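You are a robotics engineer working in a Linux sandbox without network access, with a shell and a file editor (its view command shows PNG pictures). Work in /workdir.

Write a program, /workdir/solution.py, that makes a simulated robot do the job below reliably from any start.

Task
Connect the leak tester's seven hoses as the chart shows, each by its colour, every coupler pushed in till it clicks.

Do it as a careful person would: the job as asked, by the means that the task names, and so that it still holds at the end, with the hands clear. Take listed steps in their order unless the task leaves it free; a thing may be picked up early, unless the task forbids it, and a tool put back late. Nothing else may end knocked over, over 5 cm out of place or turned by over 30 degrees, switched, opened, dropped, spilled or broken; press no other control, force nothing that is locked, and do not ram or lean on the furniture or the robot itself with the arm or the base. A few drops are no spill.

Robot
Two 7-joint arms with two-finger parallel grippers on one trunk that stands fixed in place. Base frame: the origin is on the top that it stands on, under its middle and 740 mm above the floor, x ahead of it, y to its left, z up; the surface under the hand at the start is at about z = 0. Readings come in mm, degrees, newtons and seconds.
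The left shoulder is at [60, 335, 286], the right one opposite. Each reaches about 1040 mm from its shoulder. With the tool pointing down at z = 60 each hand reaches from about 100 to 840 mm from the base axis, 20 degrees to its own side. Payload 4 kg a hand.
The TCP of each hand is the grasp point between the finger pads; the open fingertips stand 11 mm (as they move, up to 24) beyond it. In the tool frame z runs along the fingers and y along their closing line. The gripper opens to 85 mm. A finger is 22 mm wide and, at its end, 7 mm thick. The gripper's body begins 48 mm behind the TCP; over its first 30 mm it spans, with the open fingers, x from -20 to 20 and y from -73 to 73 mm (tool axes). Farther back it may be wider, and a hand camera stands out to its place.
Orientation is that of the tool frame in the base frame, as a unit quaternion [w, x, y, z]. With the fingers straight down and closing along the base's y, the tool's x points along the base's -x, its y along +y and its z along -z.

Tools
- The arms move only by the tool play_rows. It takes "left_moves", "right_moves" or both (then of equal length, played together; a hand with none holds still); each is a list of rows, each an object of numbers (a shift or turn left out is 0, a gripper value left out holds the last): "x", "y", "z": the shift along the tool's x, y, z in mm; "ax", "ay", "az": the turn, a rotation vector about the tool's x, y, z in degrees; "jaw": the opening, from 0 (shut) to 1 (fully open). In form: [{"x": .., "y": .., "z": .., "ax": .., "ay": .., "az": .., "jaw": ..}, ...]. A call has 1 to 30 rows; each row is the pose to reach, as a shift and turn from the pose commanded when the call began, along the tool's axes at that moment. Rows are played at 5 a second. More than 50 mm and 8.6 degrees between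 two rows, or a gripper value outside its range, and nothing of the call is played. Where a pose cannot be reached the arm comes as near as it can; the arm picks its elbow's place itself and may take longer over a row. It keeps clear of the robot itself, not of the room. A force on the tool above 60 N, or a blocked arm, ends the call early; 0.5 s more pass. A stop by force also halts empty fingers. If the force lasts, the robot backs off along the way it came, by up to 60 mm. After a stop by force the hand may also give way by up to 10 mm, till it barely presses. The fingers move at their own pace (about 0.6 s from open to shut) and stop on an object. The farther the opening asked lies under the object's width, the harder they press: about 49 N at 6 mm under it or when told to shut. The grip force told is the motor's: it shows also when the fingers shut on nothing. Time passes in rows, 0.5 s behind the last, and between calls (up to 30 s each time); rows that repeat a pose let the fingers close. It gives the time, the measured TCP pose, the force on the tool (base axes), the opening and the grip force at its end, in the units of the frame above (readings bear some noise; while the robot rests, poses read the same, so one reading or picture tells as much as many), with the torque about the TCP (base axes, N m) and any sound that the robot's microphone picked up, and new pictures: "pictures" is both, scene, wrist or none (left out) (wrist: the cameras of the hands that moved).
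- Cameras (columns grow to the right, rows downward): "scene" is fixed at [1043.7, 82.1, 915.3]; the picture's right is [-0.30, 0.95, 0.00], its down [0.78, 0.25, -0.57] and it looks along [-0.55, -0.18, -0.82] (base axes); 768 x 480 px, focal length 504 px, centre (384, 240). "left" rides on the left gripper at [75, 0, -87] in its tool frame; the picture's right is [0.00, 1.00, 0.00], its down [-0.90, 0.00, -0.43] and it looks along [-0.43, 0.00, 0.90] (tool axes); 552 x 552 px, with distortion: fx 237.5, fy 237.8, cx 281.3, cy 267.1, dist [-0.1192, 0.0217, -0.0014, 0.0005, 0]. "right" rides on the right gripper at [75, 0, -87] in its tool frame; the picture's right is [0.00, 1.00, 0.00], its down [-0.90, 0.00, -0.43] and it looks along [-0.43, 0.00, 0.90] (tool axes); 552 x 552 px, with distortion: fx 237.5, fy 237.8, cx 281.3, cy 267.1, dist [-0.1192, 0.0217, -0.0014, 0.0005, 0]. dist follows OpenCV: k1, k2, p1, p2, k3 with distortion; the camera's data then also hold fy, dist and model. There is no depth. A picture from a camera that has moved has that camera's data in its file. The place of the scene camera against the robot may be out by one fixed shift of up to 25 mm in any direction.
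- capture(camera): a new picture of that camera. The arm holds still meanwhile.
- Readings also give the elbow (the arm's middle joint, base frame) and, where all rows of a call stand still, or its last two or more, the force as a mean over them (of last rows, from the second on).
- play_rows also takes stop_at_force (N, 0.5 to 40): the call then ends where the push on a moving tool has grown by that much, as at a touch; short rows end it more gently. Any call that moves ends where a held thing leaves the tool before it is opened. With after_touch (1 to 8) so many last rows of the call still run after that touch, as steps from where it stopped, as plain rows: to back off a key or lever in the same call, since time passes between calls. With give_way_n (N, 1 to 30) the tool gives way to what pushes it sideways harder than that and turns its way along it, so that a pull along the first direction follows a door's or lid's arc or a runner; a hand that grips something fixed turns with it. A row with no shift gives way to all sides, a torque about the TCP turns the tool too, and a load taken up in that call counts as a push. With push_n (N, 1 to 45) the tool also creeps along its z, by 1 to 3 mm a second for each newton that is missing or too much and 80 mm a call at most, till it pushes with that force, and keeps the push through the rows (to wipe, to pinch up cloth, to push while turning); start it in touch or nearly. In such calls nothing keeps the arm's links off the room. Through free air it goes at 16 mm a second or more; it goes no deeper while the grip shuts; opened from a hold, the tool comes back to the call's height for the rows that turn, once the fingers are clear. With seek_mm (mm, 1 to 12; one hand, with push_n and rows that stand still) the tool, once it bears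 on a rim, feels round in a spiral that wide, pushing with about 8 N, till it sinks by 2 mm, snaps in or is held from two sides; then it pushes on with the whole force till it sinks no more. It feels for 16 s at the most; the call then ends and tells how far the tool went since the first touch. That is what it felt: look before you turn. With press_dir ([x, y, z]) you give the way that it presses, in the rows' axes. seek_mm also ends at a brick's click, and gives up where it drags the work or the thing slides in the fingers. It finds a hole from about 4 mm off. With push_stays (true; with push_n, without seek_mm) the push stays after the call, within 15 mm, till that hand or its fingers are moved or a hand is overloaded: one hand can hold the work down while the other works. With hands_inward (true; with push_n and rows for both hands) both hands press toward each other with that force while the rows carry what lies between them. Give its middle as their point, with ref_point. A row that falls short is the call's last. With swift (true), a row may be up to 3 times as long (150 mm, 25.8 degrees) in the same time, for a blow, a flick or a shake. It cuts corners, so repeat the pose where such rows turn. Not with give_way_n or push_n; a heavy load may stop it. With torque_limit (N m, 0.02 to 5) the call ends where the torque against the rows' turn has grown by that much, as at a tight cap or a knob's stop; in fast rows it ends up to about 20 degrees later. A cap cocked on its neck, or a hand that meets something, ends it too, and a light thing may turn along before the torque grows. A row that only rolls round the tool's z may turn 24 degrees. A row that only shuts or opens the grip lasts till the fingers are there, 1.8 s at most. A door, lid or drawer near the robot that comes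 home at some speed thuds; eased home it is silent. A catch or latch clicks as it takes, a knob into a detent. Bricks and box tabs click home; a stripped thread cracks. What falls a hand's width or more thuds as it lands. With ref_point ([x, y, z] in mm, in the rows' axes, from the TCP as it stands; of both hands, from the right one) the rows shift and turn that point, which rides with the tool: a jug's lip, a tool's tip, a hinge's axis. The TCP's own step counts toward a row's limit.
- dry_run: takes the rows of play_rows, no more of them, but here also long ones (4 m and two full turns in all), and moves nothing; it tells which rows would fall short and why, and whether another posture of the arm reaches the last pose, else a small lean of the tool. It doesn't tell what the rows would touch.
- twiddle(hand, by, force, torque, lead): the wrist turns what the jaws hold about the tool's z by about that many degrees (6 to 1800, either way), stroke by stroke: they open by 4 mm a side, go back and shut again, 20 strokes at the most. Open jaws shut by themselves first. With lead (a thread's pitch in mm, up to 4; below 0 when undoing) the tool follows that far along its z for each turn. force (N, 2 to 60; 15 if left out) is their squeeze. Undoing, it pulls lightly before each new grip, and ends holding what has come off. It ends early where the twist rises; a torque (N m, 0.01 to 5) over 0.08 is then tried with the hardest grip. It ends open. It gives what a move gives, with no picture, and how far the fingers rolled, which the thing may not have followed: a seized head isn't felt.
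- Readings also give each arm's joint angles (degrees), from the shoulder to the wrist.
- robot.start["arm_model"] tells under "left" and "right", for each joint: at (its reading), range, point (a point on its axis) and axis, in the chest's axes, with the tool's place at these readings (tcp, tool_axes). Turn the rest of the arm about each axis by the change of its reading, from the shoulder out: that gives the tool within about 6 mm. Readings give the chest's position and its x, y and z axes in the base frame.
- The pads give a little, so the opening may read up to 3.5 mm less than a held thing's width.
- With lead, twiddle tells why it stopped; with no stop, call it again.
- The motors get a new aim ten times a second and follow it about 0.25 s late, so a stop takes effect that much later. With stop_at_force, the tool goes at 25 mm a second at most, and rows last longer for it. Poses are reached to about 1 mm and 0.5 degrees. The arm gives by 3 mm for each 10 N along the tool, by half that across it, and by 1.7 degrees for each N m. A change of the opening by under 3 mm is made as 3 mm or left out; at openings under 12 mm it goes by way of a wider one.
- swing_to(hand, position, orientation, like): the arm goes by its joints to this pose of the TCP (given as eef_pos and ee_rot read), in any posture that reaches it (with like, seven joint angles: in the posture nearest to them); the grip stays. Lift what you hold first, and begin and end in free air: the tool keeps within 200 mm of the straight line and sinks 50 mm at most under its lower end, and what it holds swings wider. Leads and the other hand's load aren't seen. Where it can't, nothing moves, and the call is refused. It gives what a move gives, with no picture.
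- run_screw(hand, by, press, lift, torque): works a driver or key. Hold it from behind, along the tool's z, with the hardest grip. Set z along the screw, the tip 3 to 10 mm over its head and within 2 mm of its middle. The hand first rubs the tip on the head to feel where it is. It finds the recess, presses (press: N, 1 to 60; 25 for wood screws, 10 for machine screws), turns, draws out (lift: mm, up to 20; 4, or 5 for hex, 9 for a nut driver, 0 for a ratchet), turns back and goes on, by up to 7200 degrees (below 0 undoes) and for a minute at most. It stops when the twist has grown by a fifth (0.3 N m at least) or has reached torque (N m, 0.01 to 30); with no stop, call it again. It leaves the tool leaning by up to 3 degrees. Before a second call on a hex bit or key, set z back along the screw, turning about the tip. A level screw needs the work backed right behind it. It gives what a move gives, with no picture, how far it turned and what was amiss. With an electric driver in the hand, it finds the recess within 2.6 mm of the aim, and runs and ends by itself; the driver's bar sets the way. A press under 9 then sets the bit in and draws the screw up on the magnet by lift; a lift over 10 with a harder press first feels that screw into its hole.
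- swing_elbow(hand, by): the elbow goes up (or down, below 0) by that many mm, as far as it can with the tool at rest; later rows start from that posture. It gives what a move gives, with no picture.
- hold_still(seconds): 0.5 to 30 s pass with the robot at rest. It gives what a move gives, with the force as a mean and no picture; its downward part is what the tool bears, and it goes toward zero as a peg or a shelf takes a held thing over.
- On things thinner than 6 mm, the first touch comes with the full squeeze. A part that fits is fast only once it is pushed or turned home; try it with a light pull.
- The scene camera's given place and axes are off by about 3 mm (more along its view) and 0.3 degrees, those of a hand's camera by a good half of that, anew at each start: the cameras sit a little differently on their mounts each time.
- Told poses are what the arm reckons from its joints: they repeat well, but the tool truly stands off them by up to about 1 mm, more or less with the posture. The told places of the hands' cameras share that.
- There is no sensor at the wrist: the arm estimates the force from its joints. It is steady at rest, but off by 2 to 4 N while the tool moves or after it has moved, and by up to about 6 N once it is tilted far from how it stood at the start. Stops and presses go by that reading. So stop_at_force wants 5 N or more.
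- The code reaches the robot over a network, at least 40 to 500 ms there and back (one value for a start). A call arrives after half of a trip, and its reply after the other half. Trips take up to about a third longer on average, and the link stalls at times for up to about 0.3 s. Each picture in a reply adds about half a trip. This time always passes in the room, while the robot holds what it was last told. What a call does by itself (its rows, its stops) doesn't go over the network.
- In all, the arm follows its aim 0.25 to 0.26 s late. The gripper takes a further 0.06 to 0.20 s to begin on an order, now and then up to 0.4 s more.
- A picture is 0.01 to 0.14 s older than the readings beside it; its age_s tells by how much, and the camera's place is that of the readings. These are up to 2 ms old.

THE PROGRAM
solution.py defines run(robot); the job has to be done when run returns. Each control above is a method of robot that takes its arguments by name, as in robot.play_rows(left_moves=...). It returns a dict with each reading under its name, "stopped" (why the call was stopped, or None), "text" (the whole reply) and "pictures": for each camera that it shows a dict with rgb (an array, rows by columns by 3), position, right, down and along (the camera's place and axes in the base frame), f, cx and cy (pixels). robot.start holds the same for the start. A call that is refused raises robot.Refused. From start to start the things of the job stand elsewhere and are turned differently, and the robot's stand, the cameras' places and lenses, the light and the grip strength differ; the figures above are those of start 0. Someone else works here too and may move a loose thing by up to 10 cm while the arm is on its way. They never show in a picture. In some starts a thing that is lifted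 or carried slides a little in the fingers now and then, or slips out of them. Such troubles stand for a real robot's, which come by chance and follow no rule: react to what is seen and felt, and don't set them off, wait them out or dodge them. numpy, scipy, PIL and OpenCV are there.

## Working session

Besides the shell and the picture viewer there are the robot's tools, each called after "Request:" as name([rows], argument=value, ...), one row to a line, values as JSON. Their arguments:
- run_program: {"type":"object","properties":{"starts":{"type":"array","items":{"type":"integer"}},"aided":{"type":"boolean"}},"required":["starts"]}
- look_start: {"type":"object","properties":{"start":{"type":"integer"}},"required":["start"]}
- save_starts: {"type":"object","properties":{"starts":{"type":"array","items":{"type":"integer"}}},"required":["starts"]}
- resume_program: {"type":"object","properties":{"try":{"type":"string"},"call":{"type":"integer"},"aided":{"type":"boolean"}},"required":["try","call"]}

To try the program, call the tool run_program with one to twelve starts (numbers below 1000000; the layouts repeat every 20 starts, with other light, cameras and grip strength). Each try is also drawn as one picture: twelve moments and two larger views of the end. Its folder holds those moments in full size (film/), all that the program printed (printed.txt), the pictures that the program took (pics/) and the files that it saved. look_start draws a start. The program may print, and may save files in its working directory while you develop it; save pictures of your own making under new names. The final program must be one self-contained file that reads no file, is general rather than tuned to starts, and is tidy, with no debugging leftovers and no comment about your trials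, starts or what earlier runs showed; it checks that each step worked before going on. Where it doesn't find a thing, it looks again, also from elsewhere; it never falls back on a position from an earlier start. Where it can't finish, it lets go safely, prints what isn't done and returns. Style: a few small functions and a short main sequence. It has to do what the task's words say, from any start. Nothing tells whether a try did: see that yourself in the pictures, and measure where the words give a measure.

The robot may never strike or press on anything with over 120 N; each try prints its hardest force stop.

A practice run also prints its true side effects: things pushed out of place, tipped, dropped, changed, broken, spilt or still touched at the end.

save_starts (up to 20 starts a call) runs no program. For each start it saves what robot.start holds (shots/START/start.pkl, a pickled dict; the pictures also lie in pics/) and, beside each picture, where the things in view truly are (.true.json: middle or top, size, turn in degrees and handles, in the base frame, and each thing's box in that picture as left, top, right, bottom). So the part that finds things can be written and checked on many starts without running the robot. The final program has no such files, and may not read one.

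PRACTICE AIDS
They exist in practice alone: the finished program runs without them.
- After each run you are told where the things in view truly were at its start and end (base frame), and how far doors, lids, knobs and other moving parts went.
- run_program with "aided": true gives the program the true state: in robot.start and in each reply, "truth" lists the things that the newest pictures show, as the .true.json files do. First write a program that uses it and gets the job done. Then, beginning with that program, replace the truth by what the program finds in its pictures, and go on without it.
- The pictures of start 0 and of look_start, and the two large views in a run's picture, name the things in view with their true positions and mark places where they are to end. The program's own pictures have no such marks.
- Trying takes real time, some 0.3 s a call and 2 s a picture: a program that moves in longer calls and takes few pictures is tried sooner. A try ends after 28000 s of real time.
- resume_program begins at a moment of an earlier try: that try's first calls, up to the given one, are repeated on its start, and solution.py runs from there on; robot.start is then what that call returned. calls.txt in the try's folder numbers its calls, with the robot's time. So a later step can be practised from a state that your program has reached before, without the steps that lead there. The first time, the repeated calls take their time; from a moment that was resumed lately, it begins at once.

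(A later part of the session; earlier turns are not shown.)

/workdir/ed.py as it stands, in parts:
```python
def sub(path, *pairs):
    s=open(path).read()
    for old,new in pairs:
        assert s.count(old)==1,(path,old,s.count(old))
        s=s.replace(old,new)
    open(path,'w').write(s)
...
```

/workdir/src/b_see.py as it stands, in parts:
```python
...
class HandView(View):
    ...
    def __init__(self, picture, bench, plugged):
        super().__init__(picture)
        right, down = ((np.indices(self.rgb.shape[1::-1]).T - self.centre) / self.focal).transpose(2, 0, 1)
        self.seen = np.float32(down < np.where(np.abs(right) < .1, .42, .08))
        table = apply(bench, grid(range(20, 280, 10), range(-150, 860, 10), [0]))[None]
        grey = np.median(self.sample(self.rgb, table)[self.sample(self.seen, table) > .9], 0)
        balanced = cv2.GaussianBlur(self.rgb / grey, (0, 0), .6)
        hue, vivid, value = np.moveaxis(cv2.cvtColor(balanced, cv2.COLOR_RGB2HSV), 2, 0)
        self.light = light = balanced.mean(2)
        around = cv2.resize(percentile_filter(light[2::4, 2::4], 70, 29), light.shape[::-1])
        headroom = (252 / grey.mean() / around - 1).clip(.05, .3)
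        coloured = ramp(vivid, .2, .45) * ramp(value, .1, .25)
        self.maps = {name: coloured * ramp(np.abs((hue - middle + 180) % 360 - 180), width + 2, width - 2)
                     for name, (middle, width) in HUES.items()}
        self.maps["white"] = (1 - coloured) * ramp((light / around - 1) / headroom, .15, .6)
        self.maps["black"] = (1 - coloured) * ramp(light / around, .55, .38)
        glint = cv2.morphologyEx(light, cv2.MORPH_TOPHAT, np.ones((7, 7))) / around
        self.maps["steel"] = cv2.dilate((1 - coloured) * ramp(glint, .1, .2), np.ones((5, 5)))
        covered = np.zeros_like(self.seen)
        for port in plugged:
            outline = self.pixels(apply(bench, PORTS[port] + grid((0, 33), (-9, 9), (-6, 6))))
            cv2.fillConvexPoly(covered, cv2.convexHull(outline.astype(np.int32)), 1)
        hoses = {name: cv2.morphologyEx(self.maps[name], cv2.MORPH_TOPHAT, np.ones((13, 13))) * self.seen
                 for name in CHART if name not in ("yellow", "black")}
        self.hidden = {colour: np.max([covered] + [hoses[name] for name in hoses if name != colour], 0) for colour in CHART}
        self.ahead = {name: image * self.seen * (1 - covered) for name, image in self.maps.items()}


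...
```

```bash
cd /workdir && cat src/c_arm.py
```

```text
# ---------------------------------------------------------------- moving

UPPER_ARM, FOREARM, HAND, LINK_RADIUS = 420.8, 314.4, 309.5, 54
SWIVELS = np.arange(-60, 61, 7.5)
TORQUES = np.array([39, 39, 39, 39, 9, 9, 9]) * 1000
HAND_BALLS = np.array([(0, 0, -100, 42), (0, 0, -150, 42), (0, 0, -200, 44), (0, 0, -255, 46), (80, 0, -97, 32),
                       (55, 0, -155, 32), (-36, 0, -92, 19), (-36, 0, -110, 19), (0, 48, -58, 22),
                       (0, -48, -58, 22), (0, 30, -25, 18), (0, -30, -25, 18)], float)


class Arm:
    """One arm: its kinematics, the room around it and its moves."""

    def __init__(self, cell, name):
        self.cell, self.name = cell, name
        model = cell.reading["arm_model"][name]
        chest = pose(cell.reading["chest position"], np.array(cell.reading["chest axes"]).T)
        self.zero, self.limits = np.array(model["at"]), np.array(model["range"])
        self.points = apply(chest, np.array(model["point"]))
        self.axes = unit(np.array(model["axis"]) @ chest[:3, :3].T)
        self.tool = chest @ pose(model["tcp"], np.array(model["tool_axes"]).T)
        self.shoulder, self.sense = np.r_[self.points[0, :2], self.points[1, 2]], -np.sign(self.axes[0, 2])
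        self.aim, self.parked, self.squints = self.pose(), False, []

    def read(self, key):
        return np.array(self.cell.reading[f"{self.name}_{key}"], float)

    def pose(self):
        return pose(self.read("eef_pos"), Rotation.from_quat(np.roll(self.read("ee_rot"), -1)).as_matrix())

    def forward(self, joints):
        """Joint points, joint axes and tool pose for each row of joint angles."""
        moved, points, axes = np.eye(4)[None].repeat(len(joints), 0), [], []
        for point, axis, angle in zip(self.points, self.axes, (joints - self.zero).T):
            points.append(moved[:, :3, :3] @ point + moved[:, :3, 3])
            axes.append(moved[:, :3, :3] @ axis)
            moved = moved @ pose(point) @ turn(axis, angle) @ pose(-point)
        return np.stack(points, 1), np.stack(axes, 1), moved @ self.tool

    def inverse(self, tools, swivels):
        """Joint angles for tool poses with the elbow swung so far from upright, and whether they reach them."""
        line = tools[:, :3, 3] - HAND * tools[:, :3, 2] - self.shoulder
        span = norm(line, axis=1, keepdims=True)
        length, line, swivels = span.clip(200, 730), line / span, np.radians(swivels)[:, None]
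        along, up = (UPPER_ARM ** 2 - FOREARM ** 2 + length ** 2) / (2 * length), unit(Z - line[:, 2:] * line)
        side = np.cos(swivels) * up + np.sin(swivels) * np.cross(line, up)
        elbow = along * line + np.sqrt(UPPER_ARM ** 2 - along ** 2) * side
        frame, joints = np.eye(4), []
        for link in (elbow, length * line - elbow, tools[:, :3, 2]):
            x, y, z = (link[:, None] @ frame[..., :3, :3])[:, 0].T
            spin, bend = np.degrees([np.arctan2(y, x), np.arctan2(np.hypot(x, y), z)])
            frame = frame @ turn(Z, spin) @ turn(Y, bend)
            joints += [self.sense * spin, bend]
        x, y, _ = (tools[:, None, :3, 0] @ frame[:, :3, :3])[:, 0].T
        joints = np.c_[-joints[0], np.stack(joints[1:], 1), self.sense * np.degrees(np.arctan2(-y, -x))]
        for _ in range(2):
            points, axes, got = self.forward(joints)
            slope = np.concatenate([np.cross(axes, got[:, None, :3, 3] - points) / HAND, axes], 2)
            error = np.c_[(tools - got)[:, :3, 3] / HAND, np.cross(got[:, :3, :3], tools[:, :3, :3], axis=1).sum(2) / 2]
            step = np.linalg.solve(slope.swapaxes(1, 2) @ slope + 1e-3 * np.eye(6), error[..., None])
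            joints = joints + np.degrees(slope @ step)[..., 0]
        within = ((joints > self.limits[:, 0] + 2) & (joints < self.limits[:, 1] - 2)).all(1)
        return joints, within & (span == length)[:, 0]

    def balls(self, joints):
        """Balls that enclose the arm and its hand, for each row of joint angles, and the tool poses."""
        points, axes, tools = self.forward(joints)
        links = [points[:, k] + part * (points[:, k + 2] - points[:, k]) + side * self.sense * axes[:, k + 2]
                 for k, sides in ((1, (0, 50)), (3, (-22, 22))) for part in np.linspace(.25, 1, 6) for side in sides]
        centres = np.concatenate([np.stack(links, 1), apply(tools, HAND_BALLS[:, :3])], 1)
        return centres, np.r_[[LINK_RADIUS] * len(links), HAND_BALLS[:, 3]], tools

    def room(self, joints, floor=None):
        """The least gap to the tester, the table and the robot; with a floor, also the fingertips' gap to it."""
        centres, radii, tools = self.balls(joints)
        local = apply(inv(self.cell.bench), centres)
        boxes = [*FIXTURES, *(PORTS[port] + [(0, -4, -4), (56, 4, 4)] for port in self.cell.plugged)]
        gaps = [box_gaps(local, boxes), local[..., 2], norm(centres[..., :2], axis=-1) - 45]
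        for arm in self.cell.arms:
            column = np.c_[np.tile(arm.shoulder[:2], (centres[..., 0].size, 1)), centres[..., 2].clip(0, 290).ravel()]
            gap = norm(centres - column.reshape(centres.shape), axis=-1) - 65
            gap[:, :12] += 500 * (arm is self)
            gaps.append(gap)
        tips = apply(inv(self.cell.bench) @ tools, grid([0], [0] if floor is None else (-35, 0, 35), [12]))
        gap = np.minimum((np.min(gaps, 0) - radii).min(1), box_gaps(tips, FIXTURES).min(1) - 13)
        if floor is not None:
            gap = np.min([gap, box_gaps(tips, FIXTURES[-1:]).min(1) - 40, tips[:, 1, 2] - floor], 0)
            others, sizes, _ = self.other.balls(self.other.read("joint angles")[None])
            apart = norm(centres[:, :, None] - others[0, ::2], axis=-1) - radii[:, None] - sizes[::2]
            gap = np.minimum(gap, apart.min((1, 2)) - 40)
        return gap

    @property
    def other(self):
        return next(arm for arm in self.cell.arms if arm is not self)

    def strength(self, joints):
        """How hard the joints let the fingers push toward the tester."""
        points, axes, tools = self.forward(joints)
        levers = np.cross(axes, apply(tools, 17 * Z[None]) - points) @ self.cell.bench[:3, 0]
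        return (TORQUES / np.abs(levers).clip(1)).min(1)

    def posture(self, tools, push=0):
        """For each sequence of tool poses: the cost of the best posture that serves it, and its first joint angles."""
        shape = (len(tools), len(SWIVELS), tools.shape[1])
        swivels = np.broadcast_to(SWIVELS[:, None], shape).ravel()
        joints, reached = self.inverse(np.broadcast_to(tools[:, None], shape + (4, 4)).reshape(-1, 4, 4), swivels)
        gap = np.full(len(joints), -1.)
        gap[reached] = self.room(joints[reached])
        cost = np.where(gap > 0, 6 * np.exp(-gap / 8), np.inf) + (swivels / 45) ** 2
        cost += np.exp((12 - joints[:, [3, 5]]).clip(max=30) / 6).sum(1) + (np.abs(joints[:, [4, 6]]) / 140).sum(1) ** 2
        cost = cost.reshape(shape).max(2)
        if push:
            cost += push * ((50 - self.strength(joints[shape[2] - 1::shape[2]])).clip(0) / 4).reshape(cost.shape) ** 2
        return cost.min(1), joints.reshape(shape + (7,))[np.arange(len(tools)), cost.argmin(1), 0]

    def route(self, goal, floor):
        """Joint-space corners of a clear way from the present posture to the goal."""
        start, random = self.read("joint angles"), self.cell.random
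        needed = min(12, self.room(np.array([start, goal]), floor).min() - 3)
        if self.room(np.linspace(start, goal, 40), floor).min() > needed:
            return np.array([start, goal])
        best, spread = np.linspace(start, goal, 4), np.array([0, 1, 1, 0])[:, None] * (10 + np.abs(goal - start) / 6)
        for attempt in range(20):
            ways = (best + spread * random.normal(size=(80, 4, 7)) * random.uniform(0, 1.5, (80, 1, 1)))
            ways = np.r_[best[None], ways.clip(*self.limits.T)]
            steps = np.linspace(ways[:, :-1], ways[:, 1:], 14, axis=2)
            lack = (needed - self.room(steps.reshape(-1, 7), floor)).clip(0).reshape(len(ways), -1)
            pick = (10 * lack.sum(1) + norm(np.diff(ways, axis=1), axis=2).sum(1)).argmin()
            best = ways[pick]
            if attempt >= 3 and not lack[pick].any():
                return best
        raise Setback(f"no clear way for the {self.name} arm")

    def swing(self, tool, like=None):
        """One swing to a tool pose, in the posture nearest to these joint angles or to the present ones."""
        orientation = np.roll(Rotation.from_matrix(tool[:3, :3]).as_quat(), 1)
        like = self.read("joint angles") if like is None else like
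        stopped = self.cell.call("swing_to", hand=self.name, position=tool[:3, 3].tolist(),
                                 orientation=orientation.tolist(), like=like.tolist())["stopped"]
        self.aim = self.pose() if stopped else tool
        if stopped:
            raise Setback(f"the {self.name} arm was stopped: {stopped}")

    def travel(self, goal, floor=70, tool=None):
        """Goes by a clear way to these joint angles, or to a tool pose close to them."""
        corners = self.route(goal, floor)
        stops = np.array([stop for a, b in zip(corners, corners[1:])
                          for stop in np.linspace(a, b, 2 + int(np.abs(b - a)[:6].max() / 60))[1:]])
        tools = self.forward(stops)[2]
        tools[-1] = tools[-1] if tool is None else tool
        for aim, stop in zip(tools, stops):
            self.swing(aim, stop)

    def joints_for(self, tools, push):
        cost, joints = self.posture(np.array([tools]), push)
        if np.isinf(cost[0]):
            raise Setback(f"out of the {self.name} arm's reach")
        return joints[0]

    def go(self, *tools, push=0):
        """Goes to the first tool pose, in a posture that also serves the others."""
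        goal = self.joints_for(tools, push)
        self.other.park()
        self.parked = False
        self.travel(goal, tool=tools[0])

    def carry(self, *tools):
        """Takes a held thing straight to the first tool pose, in a posture that can push at the last."""
        aim, start = self.aim, self.read("joint angles")
        change, swing = as_row(inv(aim) @ tools[0]), self.joints_for(tools, 1) - start
        if np.abs(swing).max() > 170:
            raise Setback("the hand would have to turn over")
        for part in np.linspace(0, 1, 2 + int(max(norm(change[:3]) / 25, np.abs(swing).max() / 20)))[1:]:
            self.swing(aim @ as_pose(part * change), start + part * swing)
            if norm(self.read("contact_force")) > 15:
                raise Setback("the hose is caught")

    def park(self):
        """Folds the arm up over its own shoulder."""
        if not self.parked:
            self.travel(np.array([-20, -5, 0, 72, 0, 100, self.read("joint angles")[6]]))
            self.parked = True

    def play(self, steps, opening=None, **options):
        """Plays rows of shifts and turns; tells whether they ran without a stop."""
        rows = [dict(zip(("x", "y", "z", "ax", "ay", "az"), step)) for step in np.array(steps, float).tolist()]
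        if opening is not None:
            rows[0]["jaw"] = opening / 85
        stopped = self.cell.call("play_rows", **{f"{self.name}_moves": rows}, **options)["stopped"]
        if stopped or "push_n" in options:
            self.aim = self.pose()
        return not stopped

    def slide(self, tool, step=25, **options):
        """Moves in a straight line; tells whether it got there without a stop."""
        change, self.aim = as_row(inv(self.aim) @ tool), tool
        count = min(30, 1 + int(max(norm(change[:3]) / step, norm(change[3:]) / 6)))
        return self.play(np.linspace(0, change, count + 1)[1:], **options)

    def jaws(self, opening):
        self.play([[]], opening)

    def look(self):
        """A picture, its camera set straight by what it has shown of the fingers so far."""
        view = HandView(self.cell.call("capture", camera=self.name)["pictures"][self.name], self.cell.bench, self.cell.plugged)
        view.pose = view.pose @ shift(X, np.median(self.squints or [0]))
        return view


class Cell:
    """The robot, its latest reading and where the bench stands."""

    def __init__(self, robot):
        self.robot, self.reading, self.bench = robot, robot.start, np.eye(4)
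        self.plugged, self.clicks, self.pops, self.random = set(), 0, 0, np.random.default_rng(0)
        self.arms = [Arm(self, name) for name in ("left", "right")]

    def call(self, control, **arguments):
        try:
            reply = getattr(self.robot, control)(**arguments)
        except self.robot.Refused as refusal:
            raise Setback(str(refusal)) from None
        self.reading = {**self.reading, **reply}
        heard = " ".join(line for line in reply["text"].splitlines() if line.startswith("heard"))
        self.clicks, self.pops = self.clicks + ("snap" in heard), self.pops + ("pop" in heard)
        return self.reading
```

```bash
cd /workdir && cat src/d_job.py; cat src/x_log.py; cat build.sh
```

```text
# ---------------------------------------------------------------- planning

# Grips: twist, roll, pitch, and the place where the fingers come down. Places 0 and 1 are at the coupler's nose,
# the sleeve follows, and from there on they lie along the hose.
SLEEVE = 2
DIRECT = grid([0], (-4, 0, 4), (0, 5, 10, 15, 25, 35), range(10))
SHIFTING = grid((-25, 0, 25, 155, 180, 205), [0], range(-50, 41, 10), range(SLEEVE, 10))
IN_PORT = grid([0], range(-48, 49, 8), (0, 5, 10, 20, 30, 40), [SLEEVE])
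TIP_CORNERS = grid((-11, 11), (-21, 21), [FINGERTIP])


def above_table(tools):
    """These tool poses, drawn back as far as the fingertips need to clear the table."""
    lowest = apply(tools, TIP_CORNERS)[..., 2].min(1)
    return tools @ shift(Z, (1.2 - lowest).clip(0) / tools[:, 2, 2].clip(max=-.3))


def grip_tools(frames, grips):
    """The tool poses for these grips at these frames, with the fingertips past the axis."""
    twist, roll, pitch, _ = grips.T
    along = -np.cos(np.radians(twist)) * np.sign(pitch) * (np.abs(pitch) - 10).clip(0) / 4
    return above_table(frames @ shift(X, along) @ leaning(twist, roll, pitch) @ shift(Z, 10 - FINGERTIP))


def with_hover(tools):
    return np.stack([tools @ shift(Z, -HOVER), tools], -3)


def crowding(views, tools, opening):
    """From 0 to 1, how surely something lies where the fingertips would come down and shut."""
    x, side, part, up = grid(range(-12, 13, 2), (-1, 1), np.linspace(0, 1, 6), (2, 8)).T
    y = side * (11.5 + part * (np.reshape(opening, (-1, 1)) / 2 - 4))
    points = apply(tools, np.stack(np.broadcast_arrays(x, y, FINGERTIP - up), -1))
    return 1 - np.exp(-15 * occupied(views, points).mean(1))


def hindrance(views, colour, tools):
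    """The cost of what the open fingers would land on, and of the other hoses that they would take between them."""
    nudged = (tools[:, None] @ shift(X, np.array([-3., 0, 3]))).reshape(-1, 4, 4)
    above = apply(tools, grid(range(-12, 13, 4), (-20, -17, -14, 14, 17, 20), range(-44, 1, 4)))
    between = apply(tools, grid(range(-12, 13, 4), range(-10, 11, 2), range(-44, 21, 4)))
    return (10 * crowding(views, nudged, OPENING - 6).reshape(-1, 3).min(1) + 100 * occupied(views, above).mean(1)
            + 150 * occupied(views, between, colour, "yellow", "steel").mean(1))


def plan_plug(arm, port, holds):
    """For each way of holding: the cost of plugging into the port, and the best roll about the port's axis."""
    rolls = np.arange(-45, 46, 9.)
    ends = arm.cell.bench @ pose(PORTS[port] + [(NOSE + STANDOFF, 0, 35), (NOSE - NIPPLE, 0, 0)])
    tools = ends @ (turn(X, rolls)[:, None] @ holds[:, None, None])
    cost = arm.posture(tools.reshape(-1, 2, 4, 4), 1)[0].reshape(len(holds), -1) + (rolls / 24) ** 2
    return cost.min(1), rolls[cost.argmin(1)]


def plan_grip(cell, views, colour, frame, port, grips, daring):
    """The best of these grips: its cost, its arm and the tool poses from where the fingers come down to where they shut."""
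    twist, roll, pitch, place = grips.T
    hose = np.r_[frame @ shift(X, np.array([-32., -16])), follow_hose(views, colour, frame)[0]]
    entry = place.astype(int)
    end = 0 * entry + SLEEVE if grips is DIRECT else entry
    first, last = grip_tools(hose[entry], grips), grip_tools(hose[end], grips)
    cost = hindrance(views, colour, first) + daring * cell.random.random(len(grips)) + 2 * (entry != end) + np.abs(entry - SLEEVE) / 2
    cost += (roll / (30 if grips is IN_PORT else 5)) ** 2 + 4 * np.sin(np.radians(twist)) ** 2 + (np.abs(twist) > 90) + np.abs(pitch - 10) / 12
    tools = np.concatenate([with_hover(first), with_hover(last)], 1) if grips is DIRECT else with_hover(last)
    costs = np.array([cost + arm.posture(tools, 4 * (grips is IN_PORT))[0] + 2 * arm.parked for arm in cell.arms])
    if grips is DIRECT:
        holds = inv(frame) @ last[entry == SLEEVE]
        costs += [plan_plug(arm, port, holds)[0].repeat(len(hose)) for arm in cell.arms]
    arm, best = np.unravel_index(costs.argmin(), costs.shape)
    note("plan", port, len(grips), cell.arms[arm].name[0], costs.min(1), grips[best].astype(int) - (0, 0, 0, 2), "crowd %.1f" % hindrance(views, colour, first[[best]])[0])
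    places = np.linspace(entry[best], end[best], 1 + abs(entry[best] - end[best])).astype(int)
    return costs.min(), cell.arms[arm], grip_tools(hose[places], grips[[best]]), end[best] == SLEEVE


def plan_lay_down(arm, views, colour, hold, port, mate):
    """The tool pose that lays the held coupler on a free spot on its own side of the other end, at mate."""
    cell, tool = arm.cell, arm.pose()
    here, side = inv(cell.bench) @ tool @ inv(hold), 1 if port == max(CHART[colour]) else -1
    x, y, yaw = grid(range(75, 200, 15), here[1, 3] + np.arange(-90, 91, 15), range(-50, 51, 25)).T
    frames = cell.bench @ pose(np.c_[x, y, 0 * x + AXIS_HEIGHT]) @ turn(Z, yaw)
    tools = frames @ hold
    tools = shift(Z, 2 - apply(tools, TIP_CORNERS)[..., 2].min(1)) @ tools
    around = apply(frames, grid(range(-36, 30, 4), range(-26, 27, 4), (-4, 2, 14, 26, 38)))
    way = np.linspace(tool[:3, 3], tools[:, :3, 3], 12, axis=1)[:, :, None] * (1, 1, 0) + grid((-8, 0, 8), (-8, 0, 8), (30, 42))
    cost = 80 * occupied(views, around, colour).mean(1) + 20 * occupied(views, way.reshape(len(x), -1, 3), colour).mean(1)
    cost += 2 * views[0].sample(1 - views[0].seen, around).mean(1) + np.hypot(x - here[0, 3], y - here[1, 3]) / 60
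    cost += (60 - side * (y - mate[1])).clip(0) / 5 + (np.hypot(x - mate[0], y - mate[1]) - 150).clip(0) / 25
    cost += np.abs(yaw + 15 * side) / 50 + np.abs(yaw - heading(here)) / 80 + np.abs(x - 100) / 100
    best = np.argsort(cost)[:250]
    usual = leaning(0, 0, 3) @ shift(Z, -17)
    cost = cost[best] + arm.posture(np.stack([tool + 0 * tools[best], tools[best]], 1))[0].clip(max=99)
    plugging = np.array([plan_plug(each, port, usual[None])[0].clip(max=99) for each in cell.arms])
    taking = [each.posture(with_hover(frames[best] @ usual))[0] for each in cell.arms]
    cost += (taking + plugging - plugging.min()).min(0).clip(max=x[best] / 10)
    best = best[cost.argmin()]
    note("lay down", x[best], y[best].round(), yaw[best], cost.min().round(1))
    return tools[best]


# ---------------------------------------------------------------- looking for the work

def survey(cell, x, y):
    """Three pictures of the table round this spot, by the arm that gets there most easily."""
    twist, roll, pitch = grid((-30, 0, 30), range(-45, 46, 15), (-30, -15, 0, 15)).T
    places = pose([(0, 45, 0), (0, 0, 0), (0, -45, 0)]) @ turn(Y, np.array([0., 18, 0])) @ shift(Z, np.array([-190., -205, -190]))
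    tools = cell.bench @ pose((x, y, 0)) @ leaning(twist, roll, pitch)[:, None] @ places
    costs = np.array([arm.posture(tools)[0] + (twist / 30) ** 2 + (roll / 15) ** 2 + (pitch / 20) ** 2
                      + 4 * arm.parked for arm in cell.arms])
    arm, best = np.unravel_index(costs.argmin(), costs.shape)
    arm, views = cell.arms[arm], []
    arm.go(*tools[best])
    for tool in tools[best]:
        if views:
            arm.slide(tool, 35)
        views.append(arm.look())
    return views


def sits_in(cell, frame, port):
    """Whether a coupler at this frame is in the port, home or not."""
    local = inv(cell.bench @ pose(PORTS[port])) @ frame
    return local[0, 3] < NOSE + 6 and norm(local[1:3, 3]) < 13 and local[0, 0] > .8


def assign(cell, views, colour, ends, vacant):
    """Which end goes into which port: each to its own side of the hose's bend, unless it sits in a port."""
    if len(ends) == 2:
        first, second = (inv(cell.bench) @ follow_hose(views, colour, end)[0][5] for end in ends)
        ports = vacant if np.cross((first + second)[:3, 0], (second - first)[:3, 3])[2] > 0 else vacant[::-1]
    else:
        ports = sorted(vacant, key=lambda port: norm(inv(cell.bench)[:3] @ ends[0][:, 3] - PORTS[port]))
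    if any(sits_in(cell, end, port) for end, port in zip(ends, ports[::-1])):
        ports = ports[::-1]
    return dict(zip(ports, ends))


def find_ends(cell, colour):
    """Pictures of a hose, and the frames of its couplers that are not home yet, by their ports."""
    vacant, middle = [port for port in CHART[colour] if port not in cell.plugged], PORTS[list(CHART[colour]), 1].mean()
    for look, (x, y) in enumerate(((55, -10), (130, -10), (70, -170), (70, 150), (55, -40))):
        views = survey(cell, x + cell.random.uniform(-8, 8), np.clip(middle + y, 0, 730) + cell.random.uniform(-15, 15))
        ends = find_couplers(views, cell.bench, colour)[:len(vacant)]
        note_found(cell, colour, ends)
        if len(ends) == len(vacant) or ends and look:
            return views, assign(cell, views, colour, ends, vacant)
    raise Setback(f"no loose {colour} coupler in sight")


# ---------------------------------------------------------------- handling

def holding(arm):
    return arm.read("finger_force") > 15 and arm.read("opening") > 2


def look_closely(arm, colour, frame, slack):
    """The coupler's frame within about this slack of where it was thought to be, how clearly it shows, and the picture."""
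    view = arm.look()

    def score(tries):
        return match([view], colour, tries) - (norm((tries - frame)[:, :3, 3], axis=1) / (2.5 * slack)) ** 2

    x, y, yaw = grid(range(-slack, slack + 1, 2), range(-10, 11, 2), (-15, 0, 15)).T
    tries = frame @ shift(X, x) @ shift(Y, y) @ turn(Z, yaw)
    found, clarity = climb(score, tries[score(tries).argmax()], (1, 1, 0, 0, 0, 4))
    note("hover", (inv(frame) @ found)[:2, 3], round(heading(inv(frame) @ found)), round(clarity, 2))
    return found, clarity, view


def come_down(arm, tool, opening):
    """Sinks with the fingers open round whatever lies at this tool pose."""
    arm.jaws(opening)
    arm.swing(tool @ shift(Z, -62))
    arm.slide(tool, 5, stop_at_force=12)
    if (inv(arm.pose()) @ tool)[2, 3] > 6.5:
        raise Setback("something is in the fingers' way")


def come_round(arm, colour, frame, way, insist):
    """Brings the open fingers round the coupler by this way; gives the coupler's frame and the tool pose aimed at."""
    hold = inv(frame) @ way[-1]
    found, clarity, view = look_closely(arm, colour, frame, 10)
    if clarity < .2 and not insist:
        raise Setback(f"the {colour} coupler is no longer where it was")
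    way = above_table(found @ inv(frame) @ way)
    along, across, narrower = grid((-3, 0, 3), (-2, 0, 2), (0, 4, 8)).T
    entries = way[0] @ shift(X, along) @ shift(Y, across)
    cost = 4 * crowding([view], entries, OPENING - narrower) + (along / 6) ** 2 + (np.abs(across) + narrower / 2) ** 2 / 25
    come_down(arm, entries[cost.argmin()], OPENING - narrower[cost.argmin()])
    if len(way) == 1:
        return found, entries[cost.argmin()]
    all(arm.slide(tool, 6, stop_at_force=15) for tool in way[1:])
    note("slid", (inv(way[-1]) @ arm.pose())[:3, 3], force_in(arm))
    again, clarity, _ = look_closely(arm, colour, arm.pose() @ inv(hold), 24)
    found = again if clarity > .2 else found
    arm.slide(above_table(found @ hold[None])[0], 6, stop_at_force=15)
    return found, above_table(found @ hold[None])[0]


def shut(arm, tool):
    """Shuts the fingers; tells whether they hold a coupler's sleeve firmly, as they would at this tool pose."""
    short = (inv(arm.pose()) @ tool)[:3, 3]
    arm.jaws(0)
    note("shut", short, arm.read("opening"))
    if not holding(arm) or arm.read("opening") > 18:
        raise Setback("the fingers have not shut on one coupler or hose")
    return short[2] < 2.5 and abs(short[0]) < 7 and arm.read("opening") > 13.5


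def hold_on(arm, frame):
    """The tool's pose in the frame of the coupler that it has just centred between its fingers."""
    across = arm.pose()[:3, 1]
    axis = unit(frame[:3, 0] - (frame[:3, 0] @ across) * across)
    origin = frame[:3, 3] - ((frame - arm.pose())[:3, 3] @ across) * across
    side = unit(np.cross(Z, axis))
    return inv(pose(origin, np.c_[axis, side, np.cross(axis, side)])) @ arm.pose()


def line_up(arm, port, hold):
    """Brings the held coupler in front of its port; gives the port's frame as seen past the coupler."""
    frame = arm.cell.bench @ pose(PORTS[port])
    arm.carry(frame @ pose((NOSE + STANDOFF, 0, 35)) @ hold, frame @ shift(X, NOSE - NIPPLE) @ hold)
    for height in (0, 15):
        arm.swing(frame @ pose((NOSE + STANDOFF, 0, height)) @ hold)
        if not holding(arm) or arm.read("opening") < 13:
            raise Setback("the coupler has slipped out of the fingers")
        view = arm.look()
        held = pose((arm.pose() @ inv(hold))[:3, 3], frame[:3, :3]) @ turn(X, np.degrees(np.arctan2(-hold[2, 1], -hold[1, 1])))
        squint = off_centre(view, held)
        arm.squints.append(np.median(arm.squints or [0]) + squint)
        view.pose = view.pose @ shift(X, squint)
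        found, score = find_port(view, frame)
        note("port", (inv(frame) @ found)[:2, 3], round(score, 2), "squint", arm.squints[-1], "strength", arm.strength(arm.read("joint angles")[None]))
        if score > .35:
            return found
    return frame


def depth_in(arm, frame, hold):
    return NOSE - (inv(frame) @ arm.pose() @ inv(hold))[0, 3]


def feel_for_hole(arm, frame, hold):
    """Touches the port's rim, then tries spots round its middle till the nipple goes deeper than that."""
    depths, start = [], -9
    for y, z in ((0, 6.5), (0, -1), (0, -4), (0, 2), (2.7, -1), (-2.7, -1), (0, -7), (0, 5)):
        arm.swing(frame @ pose((NOSE - start, y, z)) @ hold)
        arm.play([[]] * (5 if depths else 8), push_n=10, press_dir=(-hold[0, :3]).tolist())
        depths.append(depth_in(arm, frame, hold))
        note("touch", y, z, *state(arm, frame, hold))
        start = min(depths) - 4
        if depths[-1] > 17:
            break
        if depths[-1] > min(depths) + 2:
            return
    arm.swing(frame @ shift(X, NOSE + STANDOFF) @ hold)
    raise Setback("the coupler does not find the hole")


def press(arm, frame, hold, clicks):
    """Pushes till it clicks: steadily at first, keeping the yielding wrist straight, then in ever firmer strokes."""
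    def straight(step):
        return pose((arm.pose() @ inv(hold))[:3, 3], frame[:3, :3]) @ pose(step) @ hold

    arm.swing(straight((0, 0, 0)))
    deepest, strokes = depth_in(arm, frame, hold) + 14, [34, 42, 48, 53, 55]
    for _ in range(16):
        force, lead = arm.read("contact_force") @ frame[:3, :3], as_row(inv(arm.pose()) @ arm.aim)
        if arm.cell.clicks > clicks or not strokes or depth_in(arm, frame, hold) > deepest:
            break
        if force[0] < 23 and norm(lead[:3]) < 22:
            arm.slide(arm.aim @ inv(arm.pose()) @ straight(np.r_[-7 if force[0] < 14 else -4, force[1:] / 5]))
        else:
            arm.play(np.outer((.4, .8, 1, 1, 1, .3, 0), lead * (strokes.pop(0) / max(force[0], 19) - 1)))
        note("press", *state(arm, frame, hold), len(strokes))
    arm.swing(straight((0, 0, 0)))
    return arm.cell.clicks > clicks


def lift(arm, frame):
    """Draws the held coupler's nose out from under whatever covers it, then lifts it above the ports."""
    back = pose(25 * frame[:3, 0] * (1, 1, 0) + 6 * Z) @ arm.aim
    if arm.posture(back[None, None])[0] < 8:
        arm.slide(back, stop_at_force=15)
    if not arm.slide(shift(Z, max(25, 82 - frame[2, 3])) @ arm.aim, stop_at_force=15):
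        raise Setback("the hose is caught")


def lay_down(arm, tool):
    """Draws the held thing low over the table, under the hanging hoses, to this tool pose."""
    arm.slide(shift(Z, max(0, tool[2, 3] + 18 - arm.aim[2, 3])) @ arm.aim, stop_at_force=15)
    arm.slide(shift(Z, 18) @ tool, 10, stop_at_force=20)
    arm.slide(shift(Z, tool[2, 3] - arm.aim[2, 3]) @ arm.aim, 5, stop_at_force=15)


def let_go(arm):
    """Opens the fingers and rises clear of the hoses, working the hand free if one of them holds it back."""
    if holding(arm):
        arm.jaws(OPENING)
    for opening in (60, 85, 10) * 4:
        free = arm.slide(arm.aim @ shift(Z, -np.clip(120 - arm.aim[2, 3], 0, 70)), stop_at_force=12)
        arm.jaws(60 if free else opening)
        if free and arm.slide(shift(Z, max(1, 200 - arm.aim[2, 3])) @ arm.aim, stop_at_force=12):
            return
        slack = 20 * unit(arm.read("contact_force") + 1e-3) + arm.cell.random.normal(0, 12, 3) * (1, 1, 0)
        note("caught", force_in(arm), slack)
        arm.slide(pose(slack) @ arm.aim @ turn(Z, arm.cell.random.normal(0, 15)), stop_at_force=15)


def choose(cell, views, colour, ends, tries):
    """The port to work at, how to grip for it, and where the hose's other end is in the bench frame."""
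    plans, daring = [], min(2 * tries, 10)
    for port, frame in ends.items():
        other = sum(CHART[colour]) - port
        mate = (inv(cell.bench) @ ends[other])[:3, 3] if other in ends else PORTS[other] + (NOSE - NIPPLE, 0, 0)
        seated = sits_in(cell, frame, port)
        hose = pose(np.r_[frame[:2, 3], PORTS[port, 2]], cell.bench[:3, :3]) if seated else frame
        cost, *plan = plan_grip(cell, views, colour, hose, port, IN_PORT if seated else DIRECT, daring)
        spread = np.sign(other - port) * (mate[1] - PORTS[port, 1])
        landing = PORTS[port, 1] + np.sign(other - port) * max(spread, 70)
        covered = sum(np.exp(-((landing - PORTS[done, 1]) / 35) ** 2) for done in cell.plugged)
        rank = min(cost, 25) + 15 * covered + max(0, 115 - spread) / 12 + 2 * daring * cell.random.random() - 99 * seated
        plans.append((rank, cost, port, hose, mate, seated, *plan))
    _, cost, port, frame, mate, seated, arm, way, at_sleeve = min(plans, key=lambda plan: plan[0])
    direct = seated or np.isfinite(cost) and tries % 3 < 2
    if not direct:
        cost, arm, way, at_sleeve = plan_grip(cell, views, colour, frame, port, SHIFTING, daring)
    if np.isinf(cost):
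        raise Setback(f"a {colour} coupler lies out of reach")
    return port, frame, mate, seated, direct, arm, way, at_sleeve


def connect(cell, colour, tries):
    """One try at a hose: plugs a coupler in, or lays it where it can be taken better."""
    views, ends = find_ends(cell, colour)
    port, frame, mate, seated, direct, arm, way, at_sleeve = choose(cell, views, colour, ends, tries)
    port_frame, clicks, tool = cell.bench @ pose(PORTS[port]), cell.clicks, way[-1]
    arm.go(*with_hover(tool), way[0], tool, push=4 * seated)
    try:
        if at_sleeve:
            frame, tool = come_round(arm, colour, frame, way, tries > 0)
        else:
            come_down(arm, tool, OPENING - 4)
        firm = shut(arm, tool)
        hold = hold_on(arm, frame) if direct else inv(level(frame, frame[2, 3])) @ arm.pose()
        if not seated:
            try:
                if not (direct and firm):
                    raise Setback(f"the {colour} coupler needs another grip")
                lift(arm, frame)
                rolled = turn(X, plan_plug(arm, port, hold[None])[1][0]) @ hold
                port_frame = line_up(arm, port, rolled)
                feel_for_hole(arm, port_frame, rolled)
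                hold = rolled
            except Setback:
                if holding(arm):
                    lay_down(arm, plan_lay_down(arm, views, colour, hold, port, mate))
                raise
        if not press(arm, port_frame, hold, clicks):
            raise Setback(f"the {colour} coupler has not clicked yet")
        cell.plugged.add(port)
        note("PLUGGED", port)
    finally:
        let_go(arm)


def connect_all(cell):
    """Works along the tester toward the arm that stands beside it, and comes back to a hose that keeps failing."""
    beside = max(apply(inv(cell.bench), np.array([arm.shoulder for arm in cell.arms])), key=lambda shoulder: shoulder[0])
    tries = dict.fromkeys(sorted(CHART, key=CHART.get, reverse=bool(beside[1] < PORTS[:, 1].mean())), 0)
    for attempt in range(ATTEMPTS):
        unfinished = [colour for colour in tries if not cell.plugged.issuperset(CHART[colour])]
        if not unfinished:
            break
        colour = min(unfinished, key=lambda colour: tries[colour] // 14)
        note("==", colour, tries[colour], cell.reading["time"])
        try:
            connect(cell, colour, tries[colour])
            tries[colour] = 0
        except Setback as setback:
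            note("!!", setback)
            tries[colour] += 1
    return attempt


def run(robot):
    cell = Cell(robot)
    views = {name: View(picture) for name, picture in robot.start["pictures"].items()}
    cell.bench = find_bench(views.values())[0]
    cell.bench = find_bench([views["left"], views["right"]], cell.bench)[0]
    attempt = connect_all(cell)
    for arm in cell.arms:
        try:
            arm.park()
        except Setback as setback:
            print(setback)
    print("not connected:", sorted(set(range(14)) - cell.plugged), "tries", attempt, "pops", cell.pops)

import pickle,time,os
np.set_printoptions(precision=1,suppress=True,linewidth=200)
NOTES=open('notes.txt','w')
_print=print
def print(*a,file=None,**k):
    k['flush']=True
    if file is None and isinstance(a[0],(Setback,str)) and not str(a[0]).startswith(('[','  truth')): _print(*a,**k)
    _print(*a,file=file or NOTES,**k)
def note(*a): _print(*[str(x).replace('array','') for x in a],file=NOTES,flush=True)
def yaw_of(f): return np.degrees(np.arctan2(f[1,0],f[0,0]))
def tool_angles(h): return Rotation.from_matrix((h@turn(X,180))[:3,:3]).as_euler('ZXY',degrees=True).round()
def force_in(arm): return arm.read('contact_force')@arm.cell.bench[:3,:3]
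ATTEMPTS=40
def state(arm,frame,hold):
    e=inv(frame)@arm.pose()@inv(hold)
    return 'depth %.1f'%(NOSE-e[0,3]),e[1:3,3],Rotation.from_matrix(e[:3,:3]).as_rotvec(degrees=True).round().astype(int)+0,'F',force_in(arm).round().astype(int),*[l[:60] for l in arm.cell.reading['text'].split('\n') if l.startswith(('heard','stopped'))]
def note_found(cell,colour,found):
    B=inv(cell.bench)
    note('found',*[f"{(B@f)[:3,3].round().astype(int)}y{yaw_of(B@f):.0f}"+(f"t{np.degrees(np.arcsin(f[2,0])):.0f}" if abs(f[2,0])>.01 else '') for f in found])
def note_truth(arm,colour,f):
    T=[t for t in arm.cell.reading.get('truth') or [] if t['name']==colour+' coupler']
    if T:
        t=min(T,key=lambda t:norm(t['centre']-f[:3,3]));g=pose(t['centre'])@turn(Z,t['yaw']-90)@shift(X,11);e=inv(g)@f
        print('  truth err',e[:3,3],round(yaw_of(e)),'tilt',t.get('tilt'),'z',t['centre'][2])
_call=Cell.call
LOG=[];CALLS=open('log.txt','w') if __name__!='solution' or 1 else None
def _logged(self,c,**k):
    try: r=_call(self,c,**k)
    except Setback as e:
        print(len(LOG),'REFUSED',c,e,file=CALLS,flush=True);raise
    LOG.append((c,k,{a:b for a,b in r.items() if a not in('pictures','arm_model')},self.bench))
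    n=k.get('hand') or k.get('camera') or [a for a in k if a.endswith('moves')][0][:-6]
    if n=='scene': return r
    extra=[l for l in r['text'].split('\n') if not l.startswith(('left_','right_','time','chest','right j','left j','stops so far'))]
    print(len(LOG),c[:5],n[0],r['time'],apply(inv(self.bench),np.array([r[n+'_eef_pos']]))[0],np.round(r[n+'_joint angles']).astype(int),np.array(r[n+'_contact_force'])@self.bench[:3,:3],r[n+'_opening'],(r['stopped'] or '')[:70],[e for e in extra if not e.startswith('stopped')] if c!='capture' else '',file=CALLS,flush=True)
    if c=='capture':
        pickle.dump(dict(pic=r['pictures'][n],bench=self.bench,truth=r.get('truth'),tool=[a for a in self.arms if a.name==n][0].pose()),open('cap%03d.pkl'%len(LOG),'wb'))
        print('[%d]'%len(LOG),end=' ')
    return r
Cell.call=_logged

def note_fit(*a): pass
#!/bin/bash
cd /workdir; cat src/a_base.py src/b_see.py src/c_arm.py src/d_job.py > solution.py; for x in "$@"; do cat src/$x.py >> solution.py; done; python -m py_compile solution.py && wc -l solution.py
```

```bash
cd /workdir && cat ed.py det.py detcmp.py surveys.py lib.py nt.sh sb.sh mkres.py caps.py; ls runs; ls runs/020_start22 | head -20
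```

```text
def sub(path, *pairs):
    s=open(path).read()
    for old,new in pairs:
        assert s.count(old)==1,(path,old,s.count(old))
        s=s.replace(old,new)
    open(path,'w').write(s)
def cut(path,a,b,new):
    s=open(path).read();i=s.index(a);j=s.index(b,i) if b else len(s)
    open(path,'w').write(s[:i]+new+s[j:])
A,B,C,D=('src/a_base.py','src/b_see.py','src/c_arm.py','src/d_job.py')
import lib
from lib import *
import re,multiprocessing as mp
S=pickle.load(open('surveys.pkl','rb'))
def job(o):
    run,a,col,pl,found,ok=o
    F=[];lib.note_fit=lambda l,s,c,p:F.append((l,s,c,p))
    b=cap(run,a)['bench'];views=[hv(run,a+k,pl) for k in (0,2,4)]
    ends=lib.find_couplers(views,b,col)
    return [inv(b)@e for e in ends],F
if __name__=='__main__':
    cols=sys.argv[2].split(',') if len(sys.argv)>2 else list(CHART)
    sel=[o for o in S if o[2] in cols]
    with mp.Pool(2) as p: R=p.map(job,sel)
    pickle.dump(list(zip(sel,R)),open(sys.argv[1],'wb'))
from lib import *
import re
R=pickle.load(open(sys.argv[1],'rb'));same=0;SC=[]
fmt=lambda l:'%s y%.0f'%(l[:3,3].round().astype(int),heading(l))
for (run,a,col,pl,found,ok),(ends,F) in R:
    old=[np.array(list(map(float,m[0].split()))+[float(m[1])]) for m in re.findall(r'\[([-\d ]+)\]y(-?\d+)',found)]
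    n=2-len(set(CHART[col])&pl);new=ends[:n]
    info=lambda e:' s%.2f c%.2f'%[f for f in F if np.allclose(f[0],e)][0][1:3]
    hit=[any(norm(o[:3]-e[:3,3])<8 and abs(o[3]-heading(e))<20 for o in old) for e in new]
    SC+=[[f for f in F if np.allclose(f[0],e)][0][1:3] for e,h in zip(new,hit) if h]
    if len(old)==len(new) and all(hit) and len(ends)<=n: same+=1;continue
    print(run[2:].replace('start',''),a,col,'OK' if ok else '','old',re.sub(' +',' ',found),'| new',[re.sub(' +',' ',fmt(e))+info(e) for e in ends])
SC=np.array(SC);print(same,len(R),'score pct',np.percentile(SC[:,0],[0,2,10,50])*100,'clar',np.percentile(SC[:,1],[0,2,10,50])*100)
# index of all surveys: run, first cap, colour, plugged, what was found, outcome
import re,glob,pickle,os
out=[]
for d in sorted(glob.glob('runs/018_*')+glob.glob('runs/019_*')+glob.glob('runs/02[0-9]_*')):
    if not os.path.exists(d+'/notes.txt'): continue
    pl=set() if '019' not in d else {11,13,12,9,10}
    for blk in open(d+'/notes.txt').read().split('== ')[1:]:
        col=blk.split()[0]
        for m in re.finditer(r'\[(\d+)\] \[(\d+)\] \[(\d+)\] found(.*)',blk):
            out.append((d[5:],int(m[1]),col,set(pl),m[4],'PLUGGED' in blk))
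        for m in re.finditer(r'PLUGGED (\d+)',blk): pl.add(int(m[1]))
pickle.dump(out,open('surveys.pkl','wb'));print(len(out),sum(o[2]=='yellow' for o in out))
import pickle,time,types,glob,sys
exec(''.join(open(f'/workdir/src/{n}.py').read() for n in ('a_base','b_see','c_arm','d_job')))
np.set_printoptions(precision=1,suppress=True,linewidth=170)
from dev import load,save,pic
def true_frames(truth):
    out=[]
    for t in truth or []:
        if 'coupler' in t['name']:
            f=pose(t['centre'])@turn(Z,t['yaw']-90)@shift(X,11)
            out.append((t['name'].split()[0],f,t.get('tilt')))
    return out
def yaw(f): return np.degrees(np.arctan2(f[1,0],f[0,0]))
QUIET=[False]
def note(*a):
    if not QUIET[0]: print(*[str(x).replace('array','') for x in a])
yaw_of=yaw
def cap(run,k): return pickle.load(open('/workdir/runs/%s/cap%03d.pkl'%(run,k),'rb'))
note_fit=lambda *a:None
def hv(run,k,pl=()):
    S=cap(run,k);return HandView(S['pic'],S['bench'],pl)
class _R:
    def __init__(s,i): s.start=load(i)
def mk(i,bench=None):
    c=Cell(_R(i%20));c.bench=pickle.load(open('/workdir/benches.pkl','rb'))[i%20] if bench is None else bench;return c
#!/bin/bash
grep -v -E "^(press|touch|    fit|way down|relaxed|  truth err)" runs/$1/notes.txt | sed -E 's/([0-9]\.[0-9]{2})[0-9]+/\1/g; s/ squint [-0-9.]+ strength \[[0-9. ]+\]//; s/ +/ /g; s/\[ /[/g; s/ \]/]/g; s/ crowd / c/; s/ 180 ([lr])/ \1/; s/ 480 ([lr])/ S\1/; s/ aside / a/; s/\] \[[0-9]+\] \[([0-9]+)\] found/,\1]/; s/\.0( |$)/\1/g; s/ \[inf inf\] \[0 -4 0 0\]/ X/; s/^plan/p/; s/ \(the readings.*//; s/; the commanded.*//; s/the fingers have not shut.*/EMPTY/; s/the [a-z]* coupler //; s/needs another grip/regrip/; s/^(== [a-z]+ [0-9]+) .*/\1/' | cut -c1-130 | tr '\n' '|' | sed 's/|==/\n==/g' | if [ -z "$2" ]; then sed -E '/PLUGGED/{s/\|p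 [^|]*//g;s/\|\[[0-9]+\] (hover|port)[^|]*//g;s/\|shut[^|]*//}'; else cat; fi; echo
#!/bin/bash
# setbacks only, without plain reach shifts
for r in "$@"; do echo "# $r"; ./nt.sh $r | sed -E 's/\|p ([0-9]+) l \[inf inf\] \[0 -4 0 -2\] c[0-9.]+/|X\1/g; s/\|shut \[[^]]*\]/|sh/; s/\|slid \[[^]]*\]/|slid/; s/ \[[-0-9.inf ]+\] \[([-0-9 ]+)\] c/ [\1]c/g; s/^== //; s/\|not connected.*//' | grep -v -E "^[a-z]+ [01]\|[^!]*PLUGGED [0-9]+\|?$" | grep -v -E "^[a-z]+ 0\|.*X.*sh 3\.[0-9]\|lay down [^|]*\|!! regrip$" | cut -c1-${W:-230}; done
# usage: mkres.py run call attempts [seed]  -> solution.py that resumes there (config inlined)
import sys,re,pickle,glob,os,json,base64,zlib
run,call,att=sys.argv[1],int(sys.argv[2]),int(sys.argv[3]);seed=int(sys.argv[4]) if len(sys.argv)>4 else 0
start=int(run.split('start')[1]);pl=[];last=0
for l in open(f'runs/{run}/notes.txt'):
    m=re.findall(r'^\[(\d+)\]',l)
    if m: last=int(m[0])
    if l.startswith('PLUGGED') and last<call: pl.append(int(l.split()[1]))
bench=pickle.load(open(sorted(glob.glob(f'runs/{run}/cap*.pkl'))[0],'rb'))['bench']
first=pickle.load(open(f'shots/{start if os.path.exists(f"shots/{start}") else start%20}/start.pkl','rb'))
first={k:v for k,v in first.items() if k in('arm_model','chest position','chest axes')}
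cfg=dict(start=start,bench=bench.tolist(),plugged=pl,attempts=att,seed=seed)
os.system('./build.sh x_log x_resume')
s=open('solution.py').read().replace("json.load(open('/workdir/resume.json'))",repr(cfg)).replace("pickle.load(open('/workdir/shots/%d/start.pkl'%(cfg['start']%20),'rb'))",repr(first))
open('solution.py','w').write(s);print(pl)
# usage: caps.py run cols scale crop|- idx...
import sys,pickle,cv2,numpy as np
run,cols,scale,crop=sys.argv[1],int(sys.argv[2]),float(sys.argv[3]),sys.argv[4]
ims=[]
for k in sys.argv[5:]:
    r=run
    if ':' in k: r,k=k.split(':')
    im=pickle.load(open('/workdir/runs/%s/cap%03d.pkl'%(r,int(k)),'rb'))['pic']['rgb'][...,::-1]
    if crop=='h': im=im[270:430,236:326]
    elif crop!='-': a=list(map(int,crop.split(',')));im=im[a[1]:a[3],a[0]:a[2]]
    im=cv2.resize(im,None,fx=scale,fy=scale,interpolation=cv2.INTER_AREA if scale<1 else cv2.INTER_CUBIC)
    cv2.putText(im,k,(3,14),0,.5,(255,0,255),1);ims.append(im)
while len(ims)%cols: ims.append(ims[0]*0)
cv2.imwrite('/workdir/v/a.png',np.vstack([np.hstack(ims[i:i+cols]) for i in range(0,len(ims),cols)]))
002_start1
003_start10
004_start10
005_start10
006_start0
006_start10
006_start4
007_start10
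008_start0
008_start11
008_start3
009_start1
010_start0
010_start1
010_start4
011_start0
011_start10
012_start0
012_start1
012_start10
012_start11
012_start3
012_start4
013_start1
014_start4
015_start10
016_start4
017_start0
017_start1
017_start10
017_start11
017_start2
017_start3
017_start4
017_start5
017_start6
017_start7
017_start8
017_start9
018_start12
018_start13
018_start14
018_start15
018_start16
018_start17
018_start18
018_start19
019_start13
020_start20
020_start21
020_start22
020_start23
020_start24
020_start25
020_start26
020_start27
020_start28
020_start29
020_start30
020_start31
calls.txt
cap004.pkl
cap006.pkl
cap008.pkl
cap022.pkl
cap024.pkl
cap026.pkl
cap028.pkl
cap039.pkl
cap055.pkl
cap057.pkl
cap059.pkl
cap077.pkl
cap079.pkl
cap081.pkl
cap087.pkl
cap098.pkl
cap1010.pkl
cap1012.pkl
cap1014.pkl
```

```bash
cd /workdir && python - <<'E'
from ed import *
sub(B,("        covered = np.zeros_like(self.seen)\n","        covered = np.zeros(light.shape, np.float32)\n"),
("""        right, down = ((np.indices(self.rgb.shape[1::-1]).T - self.centre) / self.focal).transpose(2, 0, 1)
""","""        right, down = np.meshgrid(*((np.arange(size) - centre) / focal
                                    for size, centre, focal in zip(self.rgb.shape[1::-1], self.centre, self.focal)))
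"""))
E
export OMP_NUM_THREADS=1; python surveys.py; time python det.py v/y.pkl yellow; python detcmp.py v/y.pkl
```

```text
459 98
8_15 115 yellow  old  [174 547 8]y43 [121 297 9]y-83t-28 | new ['[175 544 8] y43 s0.88 c0.99', '[ 78 634 8] y20 s0.73 c0.91']
8_15 135 yellow  old  [ 76 460 8]y32 | new ['[ 76 457 8] y32 s0.72 c0.99', '[ 77 620 8] y-29 s0.69 c0.99']
8_15 141 yellow  old  [ 76 460 8]y32 [ 68 627 8]y151 | new ['[ 76 458 8] y32 s0.58 c0.99', '[ 77 620 8] y-29 s0.46 c0.98']
8_15 167 yellow  old  [ 90 486 8]y30 [ 66 629 8]y160 | new ['[ 90 484 8] y30 s0.62 c0.99', '[ 76 623 8] y-20 s0.53 c0.99']
8_15 292 yellow OK old  [ 39 493 48]y4t-12 | new ['[ 30 491 46] y1 s0.56 c0.96']
0_20 128 yellow  old  | new ['[ 37 504 17] y45 s0.52 c0.77']
0_20 140 yellow  old  | new ['[ 33 503 8] y39 s0.55 c0.75']
0_20 170 yellow  old  | new ['[ 33 504 8] y41 s0.52 c0.73']
0_20 182 yellow  old  | new ['[ 38 505 19] y48 s0.50 c0.74']
0_20 188 yellow  old  | new ['[ 37 504 15] y46 s0.53 c0.75']
0_20 200 yellow  old  [ 82 115 12]y-90t-26 | new ['[ 33 504 8] y40 s0.52 c0.71']
0_20 214 yellow  old  | new ['[ 41 504 20] y52 s0.42 c0.53']
0_20 226 yellow  old  | new ['[ 33 503 8] y39 s0.55 c0.78']
0_20 238 yellow  old  | new ['[ 40 503 17] y50 s0.48 c0.68']
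0_20 244 yellow  old  | new ['[ 36 503 16] y46 s0.50 c0.76']
0_20 256 yellow  old  | new ['[ 33 503 8] y40 s0.53 c0.82']
0_20 268 yellow  old  | new ['[ 40 504 16] y46 s0.46 c0.58']
0_20 274 yellow  old  | new ['[ 36 505 16] y50 s0.50 c0.76']
0_20 304 yellow  old  [ 35 520 10]y-159t-26 | new ['[ 45 526 8] y26 s0.45 c0.46']
0_20 322 yellow  old  | new ['[ 45 518 19] y48 s0.52 c0.71']
0_27 195 yellow  old  [ 46 566 8]y13 | new ['[ 46 566 8] y13 s0.69 c0.95', '[ 46 613 8] y19 s0.48 c0.87']
0_27 225 yellow  old  [ 46 566 8]y13 | new ['[ 46 566 8] y13 s0.69 c0.95', '[ 46 620 11] y15 s0.62 c0.91']
0_27 231 yellow  old  [ 72 248 11]y-118t-26 | new []
0_27 244 yellow  old  [ 46 566 8]y14 | new ['[ 45 566 8] y15 s0.68 c0.95', '[ 45 621 9] y18 s0.62 c0.84']
0_27 256 yellow  old  [ 43 621 8]y13 [ 46 568 8]y14 | new ['[ 43 621 8] y14 s0.77 c0.92', '[ 46 568 8] y14 s0.72 c0.91', '[ 47 610 21] y20 s0.61 c0.89']
0_27 274 yellow  old  [ 47 567 8]y16 [ 43 627 8]y11 | new ['[ 41 627 8] y12 s0.72 c0.95', '[ 47 567 8] y16 s0.71 c0.93', '[155 593 8] y9 s0.40 c0.49']
0_27 324 yellow OK old  [ 77 582 8]y-41 [ 89 616 8]y-34 | new ['[ 77 582 8] y-41 s0.74 c0.94']
71 98 score pct [52.1 54.2 61.9 75.4] clar [32.5 39.7 86.1 98.7]
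real	2m37.853s
user	4m57.209s
sys	0m2.687s
```

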